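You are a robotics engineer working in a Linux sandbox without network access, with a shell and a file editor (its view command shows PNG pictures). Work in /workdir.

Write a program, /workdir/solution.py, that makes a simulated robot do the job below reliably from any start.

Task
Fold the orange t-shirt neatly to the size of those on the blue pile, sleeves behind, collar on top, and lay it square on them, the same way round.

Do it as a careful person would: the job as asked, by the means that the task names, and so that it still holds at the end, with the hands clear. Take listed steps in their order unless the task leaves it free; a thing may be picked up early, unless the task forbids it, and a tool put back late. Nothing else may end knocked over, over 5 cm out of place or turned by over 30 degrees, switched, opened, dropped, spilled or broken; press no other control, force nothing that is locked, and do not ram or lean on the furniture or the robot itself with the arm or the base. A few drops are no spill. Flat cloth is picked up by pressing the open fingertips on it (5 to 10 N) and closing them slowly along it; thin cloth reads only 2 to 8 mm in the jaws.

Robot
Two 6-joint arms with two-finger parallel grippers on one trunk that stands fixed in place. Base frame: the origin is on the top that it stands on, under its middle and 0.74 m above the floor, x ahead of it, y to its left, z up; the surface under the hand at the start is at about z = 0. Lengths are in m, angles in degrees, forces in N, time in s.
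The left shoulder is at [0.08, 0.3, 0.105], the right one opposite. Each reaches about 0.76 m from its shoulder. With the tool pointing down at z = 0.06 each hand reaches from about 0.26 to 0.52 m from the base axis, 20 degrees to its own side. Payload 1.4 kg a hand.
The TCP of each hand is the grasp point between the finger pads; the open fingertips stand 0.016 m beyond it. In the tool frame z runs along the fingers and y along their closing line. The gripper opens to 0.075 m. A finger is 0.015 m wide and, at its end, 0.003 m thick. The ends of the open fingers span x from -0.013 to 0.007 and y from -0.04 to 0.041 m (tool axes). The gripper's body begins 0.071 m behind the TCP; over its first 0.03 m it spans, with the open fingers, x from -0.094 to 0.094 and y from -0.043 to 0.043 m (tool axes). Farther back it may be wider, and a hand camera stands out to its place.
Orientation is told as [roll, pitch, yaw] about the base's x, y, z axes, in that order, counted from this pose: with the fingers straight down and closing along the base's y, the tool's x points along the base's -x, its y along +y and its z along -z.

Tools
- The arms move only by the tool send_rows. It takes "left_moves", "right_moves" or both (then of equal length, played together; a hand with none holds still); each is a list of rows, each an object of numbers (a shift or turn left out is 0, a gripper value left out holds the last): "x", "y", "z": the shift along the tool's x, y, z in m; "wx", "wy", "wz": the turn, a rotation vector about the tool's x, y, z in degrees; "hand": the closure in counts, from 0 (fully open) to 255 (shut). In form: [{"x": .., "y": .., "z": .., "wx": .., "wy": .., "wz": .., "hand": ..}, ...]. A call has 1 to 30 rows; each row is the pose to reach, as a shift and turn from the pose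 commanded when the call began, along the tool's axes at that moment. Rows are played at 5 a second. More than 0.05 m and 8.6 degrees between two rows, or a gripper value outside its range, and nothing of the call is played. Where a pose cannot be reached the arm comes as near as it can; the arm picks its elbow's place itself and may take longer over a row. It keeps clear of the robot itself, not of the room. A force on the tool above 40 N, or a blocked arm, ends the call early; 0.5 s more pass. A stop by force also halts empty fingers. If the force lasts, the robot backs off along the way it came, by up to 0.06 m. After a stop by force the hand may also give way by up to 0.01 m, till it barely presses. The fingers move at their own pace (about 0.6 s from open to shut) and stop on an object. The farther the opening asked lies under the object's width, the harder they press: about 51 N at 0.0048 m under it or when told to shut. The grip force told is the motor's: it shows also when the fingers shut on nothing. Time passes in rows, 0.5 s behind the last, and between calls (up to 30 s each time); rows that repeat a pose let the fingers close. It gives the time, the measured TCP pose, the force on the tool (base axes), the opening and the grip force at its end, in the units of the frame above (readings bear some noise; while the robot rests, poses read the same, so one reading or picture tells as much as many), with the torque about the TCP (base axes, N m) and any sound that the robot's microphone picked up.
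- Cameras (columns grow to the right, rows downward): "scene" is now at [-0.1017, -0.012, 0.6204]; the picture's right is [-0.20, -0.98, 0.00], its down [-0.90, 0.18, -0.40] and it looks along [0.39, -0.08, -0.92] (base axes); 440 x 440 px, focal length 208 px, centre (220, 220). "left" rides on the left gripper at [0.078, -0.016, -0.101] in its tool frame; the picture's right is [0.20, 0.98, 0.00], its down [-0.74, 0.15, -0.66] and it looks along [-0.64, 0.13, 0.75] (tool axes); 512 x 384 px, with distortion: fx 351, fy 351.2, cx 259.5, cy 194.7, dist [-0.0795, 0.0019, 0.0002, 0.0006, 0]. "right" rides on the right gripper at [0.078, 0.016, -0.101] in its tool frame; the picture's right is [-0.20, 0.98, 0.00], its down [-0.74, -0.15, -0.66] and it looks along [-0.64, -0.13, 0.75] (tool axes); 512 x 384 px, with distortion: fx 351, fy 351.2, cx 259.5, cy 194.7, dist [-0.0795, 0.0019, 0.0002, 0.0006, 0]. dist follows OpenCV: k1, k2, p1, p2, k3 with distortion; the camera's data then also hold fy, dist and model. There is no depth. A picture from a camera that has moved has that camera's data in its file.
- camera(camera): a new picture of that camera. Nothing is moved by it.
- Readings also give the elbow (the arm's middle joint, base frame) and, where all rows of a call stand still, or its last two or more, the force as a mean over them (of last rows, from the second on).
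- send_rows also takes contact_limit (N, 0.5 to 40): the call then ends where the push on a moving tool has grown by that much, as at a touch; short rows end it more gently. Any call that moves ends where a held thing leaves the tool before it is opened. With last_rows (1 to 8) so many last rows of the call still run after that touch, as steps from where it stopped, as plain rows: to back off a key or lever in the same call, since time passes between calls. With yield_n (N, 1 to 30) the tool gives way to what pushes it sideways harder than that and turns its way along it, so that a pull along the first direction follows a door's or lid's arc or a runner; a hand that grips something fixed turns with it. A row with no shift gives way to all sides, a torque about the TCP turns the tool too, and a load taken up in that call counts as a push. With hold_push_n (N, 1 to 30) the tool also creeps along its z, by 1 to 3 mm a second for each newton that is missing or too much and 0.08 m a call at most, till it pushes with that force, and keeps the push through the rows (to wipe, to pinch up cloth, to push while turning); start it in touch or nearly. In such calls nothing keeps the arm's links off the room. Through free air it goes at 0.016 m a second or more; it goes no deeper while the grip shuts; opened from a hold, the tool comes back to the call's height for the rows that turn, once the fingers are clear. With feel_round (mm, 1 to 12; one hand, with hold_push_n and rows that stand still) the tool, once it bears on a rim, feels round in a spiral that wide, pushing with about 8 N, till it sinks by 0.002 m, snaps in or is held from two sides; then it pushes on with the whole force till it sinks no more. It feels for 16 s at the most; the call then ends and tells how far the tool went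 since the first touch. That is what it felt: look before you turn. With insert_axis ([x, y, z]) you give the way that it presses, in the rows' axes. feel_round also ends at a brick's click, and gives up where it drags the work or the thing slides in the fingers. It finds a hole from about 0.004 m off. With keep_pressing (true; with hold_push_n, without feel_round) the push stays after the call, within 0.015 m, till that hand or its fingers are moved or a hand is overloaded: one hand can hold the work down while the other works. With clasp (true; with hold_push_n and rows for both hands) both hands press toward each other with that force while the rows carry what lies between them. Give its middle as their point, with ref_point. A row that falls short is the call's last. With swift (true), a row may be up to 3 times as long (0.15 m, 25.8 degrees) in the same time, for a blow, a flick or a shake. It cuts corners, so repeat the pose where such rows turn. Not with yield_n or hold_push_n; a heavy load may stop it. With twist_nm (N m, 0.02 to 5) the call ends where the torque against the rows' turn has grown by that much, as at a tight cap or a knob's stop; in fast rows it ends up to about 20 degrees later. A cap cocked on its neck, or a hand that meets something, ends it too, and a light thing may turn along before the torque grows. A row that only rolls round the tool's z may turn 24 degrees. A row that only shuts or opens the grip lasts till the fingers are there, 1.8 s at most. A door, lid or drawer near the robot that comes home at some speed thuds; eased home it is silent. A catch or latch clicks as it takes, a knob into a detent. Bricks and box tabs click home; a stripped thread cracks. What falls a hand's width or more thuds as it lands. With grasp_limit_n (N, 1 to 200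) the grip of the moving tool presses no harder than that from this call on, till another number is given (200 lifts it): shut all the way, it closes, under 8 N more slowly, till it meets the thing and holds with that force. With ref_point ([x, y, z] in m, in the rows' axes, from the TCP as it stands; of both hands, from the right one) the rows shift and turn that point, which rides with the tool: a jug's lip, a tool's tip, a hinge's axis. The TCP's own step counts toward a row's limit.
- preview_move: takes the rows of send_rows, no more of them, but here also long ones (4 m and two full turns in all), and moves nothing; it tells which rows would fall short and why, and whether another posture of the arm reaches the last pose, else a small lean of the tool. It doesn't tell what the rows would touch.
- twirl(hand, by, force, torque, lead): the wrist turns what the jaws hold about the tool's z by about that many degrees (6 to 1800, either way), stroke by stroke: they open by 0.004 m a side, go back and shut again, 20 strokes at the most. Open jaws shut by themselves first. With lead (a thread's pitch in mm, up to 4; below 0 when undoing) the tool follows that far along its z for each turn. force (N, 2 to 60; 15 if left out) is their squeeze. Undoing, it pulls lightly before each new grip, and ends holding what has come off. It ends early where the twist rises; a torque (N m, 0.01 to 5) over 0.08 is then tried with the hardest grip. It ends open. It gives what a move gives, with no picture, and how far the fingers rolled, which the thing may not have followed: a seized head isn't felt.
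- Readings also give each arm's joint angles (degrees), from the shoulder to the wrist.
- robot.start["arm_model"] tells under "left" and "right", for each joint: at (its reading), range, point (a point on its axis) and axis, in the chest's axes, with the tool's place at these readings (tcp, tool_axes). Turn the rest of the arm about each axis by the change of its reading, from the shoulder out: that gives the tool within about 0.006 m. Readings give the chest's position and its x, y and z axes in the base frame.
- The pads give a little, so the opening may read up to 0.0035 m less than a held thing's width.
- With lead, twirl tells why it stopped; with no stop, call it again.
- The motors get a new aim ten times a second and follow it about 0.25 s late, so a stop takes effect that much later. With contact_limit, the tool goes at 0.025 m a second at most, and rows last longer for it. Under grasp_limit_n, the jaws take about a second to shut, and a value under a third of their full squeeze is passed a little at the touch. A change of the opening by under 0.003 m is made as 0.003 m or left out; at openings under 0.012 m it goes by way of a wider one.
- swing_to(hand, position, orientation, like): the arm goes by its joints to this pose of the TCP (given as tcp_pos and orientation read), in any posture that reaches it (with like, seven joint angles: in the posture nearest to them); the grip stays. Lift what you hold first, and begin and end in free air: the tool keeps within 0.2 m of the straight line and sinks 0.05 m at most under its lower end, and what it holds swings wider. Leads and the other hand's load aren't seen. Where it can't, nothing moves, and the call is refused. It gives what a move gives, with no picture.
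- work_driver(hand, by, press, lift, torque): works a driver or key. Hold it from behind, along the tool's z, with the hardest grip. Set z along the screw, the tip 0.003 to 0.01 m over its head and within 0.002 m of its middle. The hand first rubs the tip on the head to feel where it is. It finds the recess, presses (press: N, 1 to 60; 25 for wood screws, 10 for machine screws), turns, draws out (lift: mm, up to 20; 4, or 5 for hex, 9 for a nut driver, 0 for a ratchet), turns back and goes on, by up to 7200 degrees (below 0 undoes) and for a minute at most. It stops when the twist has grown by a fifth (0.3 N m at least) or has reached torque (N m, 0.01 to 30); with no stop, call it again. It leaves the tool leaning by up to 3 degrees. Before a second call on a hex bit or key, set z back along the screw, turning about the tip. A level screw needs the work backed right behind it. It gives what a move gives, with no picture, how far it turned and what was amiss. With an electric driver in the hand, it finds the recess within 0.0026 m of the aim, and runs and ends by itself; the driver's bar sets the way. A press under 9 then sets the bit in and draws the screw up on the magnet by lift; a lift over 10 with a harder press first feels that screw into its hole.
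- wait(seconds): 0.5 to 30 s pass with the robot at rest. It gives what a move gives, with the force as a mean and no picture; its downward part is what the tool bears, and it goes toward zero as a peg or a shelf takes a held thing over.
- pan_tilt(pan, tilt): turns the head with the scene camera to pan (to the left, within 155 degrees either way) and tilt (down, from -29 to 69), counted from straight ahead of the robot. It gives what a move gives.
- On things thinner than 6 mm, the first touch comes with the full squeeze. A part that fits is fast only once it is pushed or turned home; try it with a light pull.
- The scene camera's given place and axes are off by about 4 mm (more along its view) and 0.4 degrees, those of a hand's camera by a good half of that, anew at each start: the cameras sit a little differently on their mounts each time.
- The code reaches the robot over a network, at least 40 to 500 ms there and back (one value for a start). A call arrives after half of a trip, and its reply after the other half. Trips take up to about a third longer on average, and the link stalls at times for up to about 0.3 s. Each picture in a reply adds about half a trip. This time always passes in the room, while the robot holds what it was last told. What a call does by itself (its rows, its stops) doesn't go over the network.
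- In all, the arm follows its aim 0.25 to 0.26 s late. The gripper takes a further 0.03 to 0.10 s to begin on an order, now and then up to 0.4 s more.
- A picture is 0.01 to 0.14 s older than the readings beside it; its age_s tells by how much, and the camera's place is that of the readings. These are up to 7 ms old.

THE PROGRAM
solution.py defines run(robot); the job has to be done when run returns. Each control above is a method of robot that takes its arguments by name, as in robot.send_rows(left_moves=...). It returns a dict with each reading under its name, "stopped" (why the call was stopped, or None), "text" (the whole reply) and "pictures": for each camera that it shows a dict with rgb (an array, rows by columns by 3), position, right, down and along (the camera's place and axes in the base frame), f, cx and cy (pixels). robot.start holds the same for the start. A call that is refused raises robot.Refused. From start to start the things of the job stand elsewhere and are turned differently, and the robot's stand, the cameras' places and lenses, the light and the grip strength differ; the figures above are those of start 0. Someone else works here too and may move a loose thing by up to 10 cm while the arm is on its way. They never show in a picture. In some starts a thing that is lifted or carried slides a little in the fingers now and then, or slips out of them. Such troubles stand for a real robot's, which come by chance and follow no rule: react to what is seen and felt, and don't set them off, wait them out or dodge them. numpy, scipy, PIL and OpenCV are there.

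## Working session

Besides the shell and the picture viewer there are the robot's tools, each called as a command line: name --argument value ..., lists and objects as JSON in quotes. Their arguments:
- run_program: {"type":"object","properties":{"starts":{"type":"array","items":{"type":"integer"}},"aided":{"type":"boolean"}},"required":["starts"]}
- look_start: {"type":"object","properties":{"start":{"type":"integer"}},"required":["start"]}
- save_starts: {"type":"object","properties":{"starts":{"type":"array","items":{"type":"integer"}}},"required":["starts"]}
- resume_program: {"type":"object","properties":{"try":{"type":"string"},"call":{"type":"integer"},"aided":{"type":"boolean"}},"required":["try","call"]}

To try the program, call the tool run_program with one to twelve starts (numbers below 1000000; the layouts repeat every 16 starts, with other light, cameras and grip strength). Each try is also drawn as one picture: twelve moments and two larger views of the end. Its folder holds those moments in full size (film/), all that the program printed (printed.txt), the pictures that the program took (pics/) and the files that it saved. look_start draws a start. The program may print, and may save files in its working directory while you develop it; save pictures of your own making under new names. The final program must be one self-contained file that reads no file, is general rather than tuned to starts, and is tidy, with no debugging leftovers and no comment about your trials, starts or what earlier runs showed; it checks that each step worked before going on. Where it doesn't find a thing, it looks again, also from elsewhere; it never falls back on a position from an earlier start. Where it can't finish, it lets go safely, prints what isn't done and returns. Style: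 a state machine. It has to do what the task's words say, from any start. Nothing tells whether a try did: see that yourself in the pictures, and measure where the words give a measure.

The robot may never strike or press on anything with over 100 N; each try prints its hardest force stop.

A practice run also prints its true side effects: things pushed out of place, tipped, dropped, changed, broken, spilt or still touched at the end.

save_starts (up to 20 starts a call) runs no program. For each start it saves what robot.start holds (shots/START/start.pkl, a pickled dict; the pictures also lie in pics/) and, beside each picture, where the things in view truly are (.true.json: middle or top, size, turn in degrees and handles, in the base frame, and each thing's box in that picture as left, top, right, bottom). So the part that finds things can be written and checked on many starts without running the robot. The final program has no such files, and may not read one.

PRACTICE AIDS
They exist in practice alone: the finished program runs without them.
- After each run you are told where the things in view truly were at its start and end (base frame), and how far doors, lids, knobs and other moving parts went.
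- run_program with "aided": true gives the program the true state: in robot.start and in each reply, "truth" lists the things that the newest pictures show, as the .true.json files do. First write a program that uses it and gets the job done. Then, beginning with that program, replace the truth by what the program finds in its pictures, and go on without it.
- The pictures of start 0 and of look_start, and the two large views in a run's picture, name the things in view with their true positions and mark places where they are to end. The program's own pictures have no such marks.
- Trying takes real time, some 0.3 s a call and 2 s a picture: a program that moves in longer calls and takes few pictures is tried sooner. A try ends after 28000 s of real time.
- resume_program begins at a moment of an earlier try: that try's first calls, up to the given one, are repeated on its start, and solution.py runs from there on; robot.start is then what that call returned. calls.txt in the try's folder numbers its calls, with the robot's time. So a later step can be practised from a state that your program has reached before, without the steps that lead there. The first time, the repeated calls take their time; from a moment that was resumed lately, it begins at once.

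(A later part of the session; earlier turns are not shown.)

```bash
cd /workdir; cat src/e_plan.py src/e_tow.py; cat dev/dbg.py dev/sheet.py dev/dig.sh dev/show.py dev/big.py
```

```text
# ---------------------------------------------------------------- where to take the shirt and where to lay it

BARRED = 20.0
SHOULDER_HOLD, HEM_HOLD, SLEEVE_HOLD = np.array([[0.12, 0.06], [0.14, 0.405], [0.223, 0.112]])
HANDLES = np.array([SHOULDER_HOLD, SHOULDER_HOLD * [-1, 1], HEM_HOLD * [-1, 1], HEM_HOLD, SLEEVE_HOLD, SLEEVE_HOLD * [-1, 1]])
SHOULDERS, HEMS, SLEEVES = (0, 1), (2, 3), (4, 5)
TOP_HOLDS, HEM_HOLDS, SIDE_HOLDS = [(0, 1), (1, 0), (4, 5), (5, 4)], [(2, 3), (3, 2)], [(0, 3), (3, 0), (1, 2), (2, 1)]
HOLDS = TOP_HOLDS + HEM_HOLDS + SIDE_HOLDS                              # the left hand's handle, then the right one's
FOLD_HOLD = np.array([[0.106, 0.05], HEM_HOLD])                         # the shoulder on the first fold's line, and the hem
SLEEVE_END, HEM_CORNER = np.array([0.245, 0.113]), np.array([0.16, 0.413])
STRIP_WIDTH = 0.178
STRIP_BITE = np.array([0.045, 0.021])                                   # from the strip's end and side to a shoulder's grip
SHOULDER_SIGNS = (-1, 1), (1, -1)                                       # the strip's sides that the two hands may take
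ADVANCES = np.arange(-0.02, 0.23, 0.03)                                 # how far the shoulders may be drawn forward
SHIRT_SPOTS = np.vstack([SHIRT_RIM[::4], SHIRT_MIDDLE + 0.55 * (SHIRT_RIM[::8] - SHIRT_MIDDLE)])
ROBOT_FEET = [Oblong((0.06, y), (0, 1), 0.21, 0.1) for y in (0.3, -0.3)] + [Oblong((0.01, 0), (0, 1), 0.1, 0.1)]


class Lay:
    """Where the hands end when they lay cloth down; it then lies beyond them, toward slant. May hold arrays."""

    def __init__(self, middle, slant):
        self.middle, self.slant = middle, slant

    def __getitem__(self, index):
        return Lay(self.middle[index], self.slant[index])

    def place(self, spots):
        """From (to the left along the hands' line, out from it) to the table."""
        out = direction(self.slant)[..., None, :]
        return self.middle[..., None, :] + spots[:, :1] * left_of(out) + spots[:, 1:] * out

    def ends(self, span):
        return dict(zip(SIDES, self.place(np.array([[span / 2, 0], [-span / 2, 0]]))))

    def way(self, hold, uv):
        """Where a direction on the shirt will point when it is laid down from this hold."""
        return unit(np.subtract(*self.place(as_held(hold, np.array([uv, [0, 0]]))[0])))


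def as_held(hold, uv):
    """Points of the shirt in a lay's terms when it is held at these two points; and whether it then lies face up."""
    middle, line = hold.mean(0), unit(hold[0] - hold[1])
    sense = np.sign(left_of(line) @ (SHIRT_MIDDLE - middle))
    return (uv - middle) @ np.c_[line, sense * left_of(line)], sense > 0


def hanging_depth(hold):
    return as_held(hold, SHIRT_OUTLINE)[0][:, 1].max()


def loose_depth(span):
    """How far down cloth may hang that is held at two unknown points this far apart."""
    return np.clip(0.59 - 0.55 * span, 0.32, 0.43)


def shoulders_of(strip, signs):
    return np.array([strip.point(strip.length / 2 - STRIP_BITE[0], sign * (strip.width / 2 - STRIP_BITE[1])) for sign in signs])


def shoulder_grips(strip, signs):
    return {side: Grip(spot, -direction(heading(strip.axis) + sign * np.radians(18)), opening=0.042, slack=18)
            for side, sign, spot in zip(SIDES, signs, shoulders_of(strip, signs))}


class Planner:
    """Knows what each place on the table costs, and the cheapest way from any hold on the shirt to its first fold."""

    def __init__(self, hands):
        table = hands.table
        self.hands, self.table, self.pile = hands, table, table.pile
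        self.inside = table.inside(MAP_XY)
        self.clear = np.minimum.reduce([thing.distance(MAP_XY) for thing in ROBOT_FEET + [table.pile]])
        self.reach, self.pinching, self.landing = {}, {}, {}
        for side in SIDES:
            self.reach[side], some_way = self._reach(side)
            awkward = BARRED * (self.clear < 0.03) + 10 * np.maximum(0, 0.06 - self.clear) + 40 * np.maximum(0, 0.1 - MAP_XY[..., 0])
            awkward += 25 * np.maximum(0, 0.25 - np.linalg.norm(MAP_XY - ARM_BASE[other(side)], axis=-1))
            self.pinching[side] = self.reach[side] + awkward + BARRED * (self.inside < 0) + 20 * np.maximum(0, 0.04 - self.inside)
            self.landing[side] = some_way + awkward + 40 * np.maximum(0, 0.02 - self.inside)
        self.lying = 25 * np.clip(1 - self.clear / 0.025, 0, 1) + 4 * np.clip(-self.inside / 0.05 + 0.2, 0, 3)
        x, y, slant = np.meshgrid(np.arange(0.12, 0.42, 0.015), np.arange(-0.3, 0.31, 0.015),
                                  np.radians(np.arange(-70, 71, 7)))
        self.lays = Lay(np.c_[x.ravel(), y.ravel()], slant.ravel())
        self.collar_hand = "left" if table.pile.centre[1] > 0 else "right"
        self.first_side = SIGN[self.collar_hand]
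        self.fold_hold = self.by_hand(FOLD_HOLD * [self.first_side, 1])
        self.fold_lay, self.usual_lay = self._fold_lay(), self.loose_lay(0.34)[0]
        self.to_go, self.best_lay = self._routes()

    def by_hand(self, shoulder_and_hem):
        """The two in the order left hand, right hand."""
        return shoulder_and_hem[::self.first_side]

    def _reach(self, side):
        """Costs by how far the tool has to lean to get down at each place: turned any way, and turned as suits it best."""
        stride = 10
        angles = np.radians(np.stack(np.meshgrid((0, -90, 90), np.arange(-130, -39, 9), (-25, 0, 25),
                                                 indexing="ij"), -1)[..., [1, 2, 0]].reshape(3, -1, 3))
        spots = at(MAP_XY[stride // 2::stride, stride // 2::stride], 0.0)
        near = np.linalg.norm(spots[..., :2] - ARM_BASE[side], axis=-1) < 0.7
        tips, angles = np.broadcast_arrays(spots[near][:, None, None], angles)
        frames = wrist_frame(side, tips, angles)
        lean = np.where(self.table.usable(side, tips, frames), np.arccos(-frames[..., 2, 2].clip(-1, 1)), 9).min(-1)
        costs = np.full((2, *near.shape), BARRED)
        costs[:, near] = np.minimum(BARRED, [0.8 * (lean[:, 0] ** 2 + lean[:, 1:].min(-1) ** 2), 1.6 * lean.min(-1) ** 2])
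        costs += 10 * np.maximum(0, np.linalg.norm(spots[..., :2] - ARM_BASE[side], axis=-1) - 0.5)
        return [cv2.resize(layer, MAP_SHAPE[::-1]) for layer in costs]

    def pair_cost(self, left, right):
        slant = heading(-left_of(left - right))
        return (sample(self.pinching["left"], left) + sample(self.pinching["right"], right)
                + 0.2 * slant ** 2 + BARRED * (np.abs(slant) > np.radians(100)))

    def lay_costs(self, span, depth, spots):
        """For each lay: the hands' reach at both ends of their way, and the room that the cloth finds."""
        costs = sample(self.lying, self.lays.place(spots)).mean(-1) + 0.15 * self.lays.slant ** 2
        for side, sign in SIGN.items():
            end, top = np.moveaxis(self.lays.place(np.array([[sign * span / 2, 0], [sign * span / 2, depth + SWING_OUT]])), 1, 0)
            stretch = np.hypot(np.linalg.norm(top - ARM_BASE[side], axis=-1) - SHOULDER[0], depth + HANG_CLEAR - SHOULDER[1])
            costs += 0.7 * sample(self.landing[side], end) + 30 * np.maximum(0, stretch - 0.715)
            costs += 60 * np.maximum(0, sign * top[:, 1] + 0.07 - self.table.room[side])
            costs += 30 * np.maximum(0, 0.27 - np.linalg.norm(top - ARM_BASE[side], axis=-1))
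        return costs

    def _hold_costs(self, hold):
        spots = as_held(hold, SHIRT_SPOTS)[0]
        spots[:, 1] = np.abs(spots[:, 1])
        return self.lay_costs(np.linalg.norm(hold[0] - hold[1]), hanging_depth(hold), spots)

    def _placed(self, hold, uv):
        return np.moveaxis(self.lays.place(as_held(hold, uv)[0]), 1, 0)

    def loose_lay(self, span):
        """The lay for cloth of unknown shape, with its far corners on the table and in reach, and the span for it."""
        options = []
        for used in np.linspace(span, min(span, 0.34), 5):
            spots = np.array([[along * min(used, 0.55 - 0.7 * out), out] for along in np.linspace(-0.54, 0.54, 7) for out in (0, 0.1, 0.2, 0.3)])
            far = self.lays.place(spots[3::4])
            costs = np.minimum(*(sample(self.reach[side], far) for side in SIDES)).clip(0, 2).mean(-1)
            costs += self.lay_costs(used, loose_depth(span), spots) + 12 * (span - used)
            costs += 0.7 * np.minimum(3, self.pair_cost(*np.moveaxis(self.lays.place(np.array([[used / 2, 0], [-used / 2, 0]])), 1, 0)))
            options.append((costs.min(), self.lays[costs.argmin()], used))
        return min(options, key=lambda option: option[0])[1:]

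    def _fold_lay(self):
        """The first fold's lay leaves the other side in reach, and the shoulders in reach of both hands."""
        hold, second = self.fold_hold, np.array([SLEEVE_END, HEM_CORNER]) * [-self.first_side, 1]
        costs = self._hold_costs(hold)
        for side, spot in zip(SIDES, self._placed(hold, self.by_hand(second))):
            costs += 1.5 * sample(self.reach[side], spot) + 60 * np.maximum(0, 0.025 - sample(self.inside, spot))
        rim = self._placed(hold, SHIRT_OUTLINE[SHIRT_OUTLINE[:, 0] * self.first_side < 0.14])
        costs += 70 * np.maximum(0, 0.045 - self.pile.distance(rim).min(0))
        middle, neck = self._placed(hold, np.array([[0, SHIRT_LENGTH / 2], [0, 0]]))
        strips = Oblong(middle, neck - middle, SHIRT_LENGTH, STRIP_WIDTH + 0.008)
        costs += np.min([self.crossing_costs(shoulders_of(strips, signs), strips.axis) for signs in SHOULDER_SIGNS], (0, 1))
        return self.lays[min(costs.argsort()[:600:3], key=lambda k: costs[k] + np.mean([
            self._crowding(strips.moved(middle[k] + shift, strips.axis[k])) for shift in (0.015 * strips.axis[k], [-0.015, 0])]))]

    def _crowding(self, strip):
        """The cost of the two hands' frames at the strip's shoulders."""
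        signs = min(SHOULDER_SIGNS, key=lambda signs: self.pair_cost(*shoulders_of(strip, signs)))
        try:
            return choose_frames(self.hands, shoulder_grips(strip, signs), dict(zip(SIDES, shoulders_of(strip, signs))))
        except Trouble:
            return 6.0

    def crossing_costs(self, shoulders, axis):
        """For each advance: the cost of the cross fold with the left and the right hand at these shoulders."""
        costs = []
        for advance in ADVANCES:
            goals = shoulders + (advance - CROSS_TRAVEL) * axis
            corners = np.concatenate([goals - 0.04 * axis, goals + 0.18 * axis])
            costs.append(self.pair_cost(*shoulders) + 2 * advance
                         + sum(sample(self.landing[side], goal) for side, goal in zip(SIDES, goals))
                         + 40 * np.maximum(0, 0.08 - self.pile.distance(corners).min(0))
                         + 40 * np.maximum(0, 0.05 - np.minimum(sample(self.clear, corners), sample(self.inside, corners)).min(0)))
        return np.array(costs)

    def _routes(self):
        """For each hold: the cost of getting from it to the first fold, and the lay that leads there."""
        own, onward, folding = [], [], []
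        for hold in HOLDS:
            points = HANDLES[list(hold)]
            own.append(1 + self._hold_costs(points))
            handles = self._placed(points, HANDLES)
            onward.append([self.pair_cost(handles[left], handles[right]) + BARRED * (hold in TOP_HOLDS and (left, right) not in HEM_HOLDS)
                           for left, right in HOLDS])
            ready = as_held(points, points)[1] and hold not in TOP_HOLDS and (self.first_side < 0) not in hold
            folding.append(2 * self.pair_cost(*self._placed(points, self.fold_hold)) + (0 if ready else np.inf))
        to_go = np.full(len(HOLDS), np.inf)
        for _ in range(4):
            totals = np.array(own) + np.minimum(folding, (np.array(onward) + to_go[:, None]).min(1))
            to_go = totals.min(1)
        return dict(zip(HOLDS, to_go)), {hold: self.lays[k] for hold, k in zip(HOLDS, totals.argmin(1))}


def choose_crossing(hands, planner, strip):
    """The best cross fold that the arms can do: grips, advance, goals, and the hands' frames at the goals."""
    options = [(cost, signs, advance * strip.axis) for signs in SHOULDER_SIGNS
               for cost, advance in zip(planner.crossing_costs(shoulders_of(strip, signs), strip.axis), ADVANCES)]
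    for cost, signs, advance in sorted(options, key=lambda option: option[0]):
        grips = shoulder_grips(strip, signs)
        goals = {side: grip.spot + advance - CROSS_TRAVEL * strip.axis for side, grip in grips.items()}
        try:
            choose_frames(hands, grips, goals)
            paths = cross_paths(grips, advance, goals, dict.fromkeys(SIDES))
            rows = hands.plan({side: [grips[side].pose(0, z) for z in (0.12, 0.01)] + paths[side] for side in SIDES})
        except Trouble:
            continue
        frames = {side: rows[side][-1][1] for side in SIDES}
        if hands.can_follow(trial_paths(goals, frames, -strip.axis)):
            hands.robot.note("crossing cost %.1f advance %.2f room %.3f" % (cost, advance @ strip.axis, room_between(*(arm_balls(s, *g.pose(0, 0.01)[:2]) for s, g in grips.items()))), signs, "tilts", [int(np.degrees(np.arccos(-f[2, 2]))) for f in [g.frame for g in grips.values()] + list(frames.values())])  # DBG
            return grips, advance, goals, frames
    raise Trouble("the hands cannot fold the strip where it lies")


# ---------------------------------------------------------------- towing the folded shirt onto the pile

TOW_BITE = 0.04                             # from the closed end to the hand
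TOW_BAR = 0.13                              # from the hand back to the tail point, which follows like a trailer's axle
TOW_SHORT = 0.025                           # the tail is first brought to this far before its place
UPRIGHT = [0, 0, 1]


def bite_of(packet):
    return packet.point(packet.length / 2 - TOW_BITE, 0)


def tail_of(packet):
    return bite_of(packet) - TOW_BAR * packet.axis


def tow_ways(table, side, packet, goal):
    """The best few ways to the goal, each as cost, tail points and headings: a swing, a curve, and another swing."""
    lead, trail, first, last = (values.reshape(-1, 1) for values in np.meshgrid(
        np.linspace(0.03, 0.31, 5), np.linspace(0.03, 0.31, 5),
        np.radians(np.arange(-120, 121, 30)), np.radians(np.arange(-100, 101, 10)), indexing="ij"))
    out, into, t = heading(packet.axis) + first, heading(goal.axis) + last, np.linspace(0, 1, 21)[:, None]
    start, end = tail_of(packet), tail_of(goal)
    knots = [start, start + lead[..., None] * direction(out), end - trail[..., None] * direction(into), end]
    tails = (1 - t) ** 3 * knots[0] + 3 * t * (1 - t) ** 2 * knots[1] + 3 * t ** 2 * (1 - t) * knots[2] + t ** 3 * knots[3]
    ways = heading((1 - t) ** 2 * (knots[1] - knots[0]) + 2 * t * (1 - t) * (knots[2] - knots[1]) + t ** 2 * (knots[3] - knots[2]))
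    swing = np.linspace(0, 1, 6)[1:]
    angles = np.unwrap(np.concatenate([out - first * swing[::-1], ways, into - last * swing], 1))
    tails, turns = np.pad(tails, ((0, 0), (5, 5), (0, 0)), mode="edge"), np.abs(np.diff(angles))
    ahead = direction(angles)
    hand = tails + TOW_BAR * ahead
    reach = np.linalg.norm(hand - ARM_BASE[side], axis=-1)
    strain = 20 * np.maximum(0, 0.17 - reach) + 10 * np.maximum(0, reach - 0.47) + 20 * np.maximum(0, 0.14 - hand[..., 0])
    costs = strain.max(1) + strain.mean(1) + 0.25 * turns.sum(1) + (turns[:, 5:-5] ** 2).sum(1)
    costs += 0.3 * last[:, 0] ** 2 + 0.1 * first[:, 0] ** 2
    for sign in (-1, 1):
        edge = (tails + sign * packet.width / 2 * left_of(ahead))[..., None, :]
        edge = edge + np.linspace(TOW_BAR + TOW_BITE / 2, -0.05, 4)[:, None] * ahead[..., None, :]
        gaps = table.pile.distance(edge)
        costs += 20 * np.maximum(0, 0.01 - np.min([foot.distance(edge) for foot in ROBOT_FEET], 0)).max((1, 2))
        costs += 10 * (np.maximum(0, -table.inside(edge)) * (gaps > 0.03))[..., 1:].max((1, 2))
        leading = np.minimum(np.minimum.accumulate(gaps[..., 0], 1), 0.01)      # the raised end has to meet the pile first
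        costs += 20 * np.maximum(0, leading - np.maximum(gaps[..., 1:].min(-1), -0.01)).max(1)
    best = [group[costs[group].argmin()] for group in np.arange(len(costs)).reshape(-1, 21).T]
    return sorted(((costs[k], tails[k], angles[k]) for k in best), key=lambda way: way[0])[:4]


class Tow:
    """One hand that holds the packet's closed end raised, so that the rest of it trails flat behind."""

    def __init__(self, hands, side, grip, angle):
        self.hands, self.side, self.grip, self.first, self.angle = hands, side, grip, angle, angle
        self.top = hands.table.pile_top

    def path(self, spots, heights, angles):
        return [(at(spot, z), turned(UPRIGHT, angle - self.first) @ self.grip.frame, None)
                for spot, z, angle in zip(spots, heights, angles)]

    def along(self, tails, angles):
        """The hand's path for these poses: low over the table, high where the pile is near."""
        spots = tails + TOW_BAR * direction(angles)
        front = [spots + TOW_BITE * direction(angles) + aside * left_of(direction(angles)) for aside in (-0.1, 0, 0.1)]
        gaps = np.minimum.accumulate(self.hands.table.pile.distance(np.array(front)).min(0))
        return self.path(spots, np.interp(gaps, (-0.07, -0.02, 0.04, 0.1), self.top + np.array([0.048, 0.058, 0.058, 0])), angles)

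    def draw(self, tails, angles):
        try:
            self.hands.follow({self.side: self.along(tails, angles)}, step=0.03)
        finally:
            self.angle = angles[np.linalg.norm(tails + TOW_BAR * direction(angles) - self.hands.tip(self.side)[:2], axis=1).argmin()]
        if not self.hands.holds(self.side):
            raise Trouble("the shirt slipped out of the fingers")

    def expected(self, packet):
        """Where the packet should be, going by the hand."""
        axis = direction(self.angle)
        return packet.moved(self.hands.tip(self.side)[:2] - (packet.length / 2 - TOW_BITE) * axis, axis)

    def steer(self, tail, goal, short):
        """Swings round the tail point, draws it onto the goal's middle line, and swings into that line."""
        hand, final = self.hands.tip(self.side)[:2], nearest_turn(heading(goal.axis), self.angle)
        forward, aside = goal.own(tail_of(goal)) - goal.own(tail)
        now = nearest_turn(heading(hand - tail), self.angle)
        for share in (1, 0.6, 0):
            ahead = max(forward - short, 0.25 * abs(aside))
            way, shift = final + np.arctan2(share * aside, ahead + 1e-6), ahead * goal.axis + share * aside * left_of(goal.axis)
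            tails = hand - TOW_BAR * direction(now) + np.repeat([0, 1], (3, 5))[:, None] * shift
            angles = np.r_[np.linspace(now, way, 4)[1:], np.linspace(way, final, 5)]
            if self.hands.can_follow({self.side: self.along(tails, angles)}):
                return self.draw(tails, angles)
        raise Trouble("the shirt cannot be swung into line with the pile")

    def lower(self, shift, z):
        self.hands.follow({self.side: self.path([self.hands.tip(self.side)[:2] + shift], [self.top + z], [self.angle])}, step=0.02)

    def let_go(self):
        """Opens the fingers and sweeps them over the closed end, as far as there is room, to lay it flat."""
        spot = self.hands.tip(self.side)[:2]
        sweep = ((0, 0.014, 0.03), (0, 0.016, 0.04), (0, 0.02, 0.04), (0.03, 0.02, 0.04), (0.06, 0.018, 0.04), (0.07, 0.07, 0.04))
        for share in (1, 0.6, 0.3, 0):
            path = [(at(spot + share * ahead * direction(self.angle), self.top + z), None, opening) for ahead, z, opening in sweep]
            if self.hands.can_follow({self.side: path}):
                return self.hands.follow({self.side: path}, step=0.02)
        raise Trouble("there is no room to let go")


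def choose_tow(hands, packet, goal, floor):
    """The hand's hold and its way till the tail is near its place: the best that an arm can do."""
    staging = goal.moved(goal.point(-TOW_SHORT, 0), goal.axis)
    if floor > 0 and packet.axis @ goal.axis > 0.5:
        ways = [(np.linalg.norm(bite_of(goal) - ARM_BASE[side]), side, tail_of(packet)[None], heading(packet.axis)[None]) for side in SIDES]
    else:
        ways = [(cost, side, *way) for side in SIDES for cost, *way in tow_ways(hands.table, side, packet, staging)]
    for cost, side, tails, angles in sorted(ways, key=lambda way: way[0]):
        grip = Grip(bite_of(packet), -packet.axis, opening=0.055, slack=10, floor=hands.table.floor(bite_of(packet)))
        tow = Tow(hands, side, grip, angles[0])
        try:
            choose_frames(hands, {side: grip}, {side: tails + TOW_BAR * direction(angles)}, angles - angles[0])
            hands.plan({side: [grip.pose(0, 0.12)] + tow.along(tails, angles) + tow.path([bite_of(goal)], [tow.top + 0.014], angles[-1:])})
        except Trouble:
            continue
        count = 1 + np.argmax(np.linalg.norm(tails - tails[-1], axis=1) < 0.04)
        hands.robot.note("tow", side, "cost %.1f" % cost, "swings", np.degrees(angles[[min(5, len(angles) - 1), max(0, len(angles) - 6), -1]] - angles[0]).round(), count)  # DBG
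        return tow, tails[:count], angles[:count]
    raise Trouble("no hand can tow the shirt to the pile")
import os,time,pickle,warnings,traceback,json
warnings.simplefilter('ignore')
START=int(''.join(ch for ch in os.getcwd().split('start')[-1].split('_')[0] if ch.isdigit()) or 0) if 'start' in os.getcwd() else -1
class Spy:
    def __init__(s,r): s.r=r; s.start=r.start; s.n=0; s.log=open('log.txt','w'); s.truth=r.start.get('truth'); s.t0=time.time(); s.clock=0
    def note(s,*a): print('#%d t%.0f'%(s.n,s.clock),*a,file=s.log,flush=True)
    def __getattr__(s,name):
        def f(**k):
            s.n+=1
            try: r=getattr(s.r,name)(**k)
            except Exception as e:
                print(s.n,name,'REFUSED',e,file=s.log,flush=True); raise
            s.clock=r.get('clock',s.clock)
            if r.get('truth') is not None: s.truth=r['truth']
            msg=''
            if 'left_tcp_pos' in r:
                for h in ('left','right'):
                    if h+'_moves' in k or k.get('hand')==h: msg+=' %s %s F%s w%.4f g%.0f'%(h[0].upper(),r[h+'_tcp_pos'],r[h+'_ft_force'],r[h+'_gripper_width'],r[h+'_grip_force'])
                if name=='send_rows': msg+=' n=%d'%len(k.get('left_moves') or k.get('right_moves'))
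            if r.get('stopped'): msg+=' STOP '+str(r['stopped'])
            if name=='send_rows':
                extra=[l for l in r['text'].split('\n') if not l.startswith(('left_','right_','chest','clock','head pan','left joints allow','right joints allow'))]
                if extra: msg+=' | '+' | '.join(extra)
            if name=='camera':
                pickle.dump({'pic':r['pictures'][k['camera']],'truth':r.get('truth')},open('cam%03d.pkl'%s.n,'wb'))
                msg+=' '+k['camera']
                for t in r.get('truth') or []:
                    if 'orange' in t['name']: msg+=' oc %s neck %s open %s top %s'%(t.get('own_corners'),t.get('neck'),t.get('lies_open'),t.get('top_z'))
            print('  %d %s t%.1f w%.0f%s'%(s.n,name,s.clock,time.time()-s.t0,msg),file=s.log,flush=True)
            return r
        return f
    def tee(s):
        t=[x for x in s.truth or [] if 'orange' in x['name']]
        return t[0] if t else None
def save_top(spy,view,tag,pts=(),lines=(),truth=True):
    im=np.ascontiguousarray(view[...,::-1]).copy()
    t=spy.tee() if truth else None
    if t and 'own_corners' in t:
        for p,c,l in zip(t['own_corners']+[t['neck']],[(0,255,0)]*2+[(255,255,0)]*2+[(255,0,255)],'01234'):
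            cv2.circle(im,tuple(int(v) for v in to_cell(np.array(p[:2]))),3,c,-1)
    for p in pts: cv2.drawMarker(im,tuple(int(v) for v in to_cell(np.array(p[:2]))),(0,0,255),cv2.MARKER_CROSS,9,1)
    for l in lines: cv2.polylines(im,[to_cell(np.array(l)[:,:2]).round().astype(np.int32)],False,(255,255,255),1)
    cv2.imwrite('t%03d_%s.jpg'%(spy.n,tag),im[50:410,50:550],[cv2.IMWRITE_JPEG_QUALITY,92])
import sys,glob,cv2,numpy as np,re
# sheet.py RUN pattern width starts... : one row per start
run,pat,w=sys.argv[1],sys.argv[2],int(sys.argv[3]); starts=sys.argv[4:] or sorted((d.split('start')[-1] for d in glob.glob(f'/workdir/runs/{run}_*')),key=int)
cols=1760//w; cells=[]
for s in starts:
    fs=[f for f in sorted(glob.glob(f'/workdir/runs/{run}_*start{s}/t*.jpg')) if re.search(pat,f.split('/')[-1])]
    row=[]
    for f in fs:
        im=cv2.imread(f); h=int(w*0.72); k=min(w/im.shape[1],h/im.shape[0]); im=cv2.resize(im,None,fx=k,fy=k,interpolation=cv2.INTER_AREA if k<1 else cv2.INTER_CUBIC)[:h,:w]
        c=np.zeros((h,w,3),np.uint8); c[:im.shape[0],:im.shape[1]]=im
        t=f's{s} '+f.split('/')[-1][1:-4]; cv2.putText(c,t,(2,12),0,0.45,(0,0,0),3); cv2.putText(c,t,(2,12),0,0.45,(0,255,255),1); row.append(c)
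    cells.append(row)
n=max(map(len,cells)); blank=np.zeros((int(w*0.72),w,3),np.uint8)
if n<=cols//2 or n==1:
    flat=[c for r in cells for c in r+[blank]*(n-len(r))]; cols=cols//n*n
else:
    cols=min(cols,n); flat=[c for r in cells for c in r+[blank]*(-len(r)%cols)]
flat+=[blank]*(-len(flat)%cols)
cv2.imwrite('/tmp/a.png',np.vstack([np.hstack(flat[i:i+cols]) for i in range(0,len(flat),cols)]))
#!/bin/bash
# dig.sh RUN START [from] : log digest
grep -hE "^#|STOP" /workdir/runs/$1_*start$2/log.txt | sed -E 's/np.float[0-9]+//g; s/([0-9]\.[0-9]{4})[0-9]+/\1/g' | grep -v "STATE assess\|holds {}\|corners" | awk -v f=${3:-0} -v t=${4:-9999} '{n=$1; sub("#","",n); if (n+0>=f && n+0<=t) print}' | cut -c1-230
# show.py RUN_DIR items: cam numbers; 'zN' gives a top zoom
import sys,pickle
sys.path.insert(0,'/workdir/dev')
from zoom import *
import glob
d=glob.glob('/workdir/runs/'+sys.argv[1]+'*')[0] if not sys.argv[1].startswith('/') else sys.argv[1]
ims=[]; H=int(sys.argv[2])
for a in sys.argv[3:]:
    if a[0]=='z': im=zoom(f'{d}/cam{int(a[1:]):03d}.pkl',X=(0.07,0.62),Y=(-0.45,0.42))
    else:
        p=pickle.load(open(f'{d}/cam{int(a):03d}.pkl','rb'))['pic']; im=p['rgb'][...,::-1]
        if 'dist' in p: im=im[::-1,::-1]
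    k=H/im.shape[0]; im=cv2.resize(im,None,fx=k,fy=k,interpolation=cv2.INTER_AREA if k<1 else cv2.INTER_CUBIC); cv2.putText(im,a,(3,14),0,0.5,(0,255,255),1); ims.append(im)
rows=[[]]
for im in ims:
    if sum(i.shape[1] for i in rows[-1])+im.shape[1]>1800: rows.append([])
    rows[-1].append(im)
rows=[np.hstack(r) for r in rows]; w=max(r.shape[1] for r in rows)
cv2.imwrite('/tmp/a.png',np.vstack([np.pad(r,((0,0),(0,w-r.shape[1]),(0,0))) for r in rows]))
import sys,glob,cv2,numpy as np
# big.py W run:start:callprefix ...  : saved top views, larger
W=int(sys.argv[1]); ims=[]
for a in sys.argv[2:]:
    r,s,*ns=a.split(':')
    for n in ns:
        f=sorted(glob.glob(f'/workdir/runs/{r}_start{s}/t{int(n):03d}_*.jpg'))[-1]; im=cv2.imread(f)
        m=(im[...,2].astype(int)-im[...,0]>70); ys,xs=np.nonzero(m); cx,cy=int(np.median(xs)),int(np.median(ys))
        im=cv2.getRectSubPix(im,(310,260),(float(cx),float(cy))); im=cv2.resize(im,(W,W*26//31),interpolation=cv2.INTER_CUBIC)
        t=f's{s} '+f.split('/')[-1][1:-4]; cv2.putText(im,t,(2,12),0,0.45,(0,0,0),3); cv2.putText(im,t,(2,12),0,0.45,(0,255,255),1); ims.append(im)
c=min(len(ims),1780//W); ims+=[ims[0]*0]*(-len(ims)%c)
cv2.imwrite('/tmp/a.png',np.vstack([np.hstack(ims[i:i+c]) for i in range(0,len(ims),c)]))
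```

```bash
cd /workdir; python3 dev/sheet.py 082 t 290 48 50 52; cp /tmp/a.png /tmp/a1.png; python3 dev/sheet.py 082 t 290 54 56 57; cp /tmp/a.png /tmp/a2.png; python3 dev/sheet.py 082 t 290 58 59 61 63; cp /tmp/a.png /tmp/a3.png
```

```text
(no output)
```

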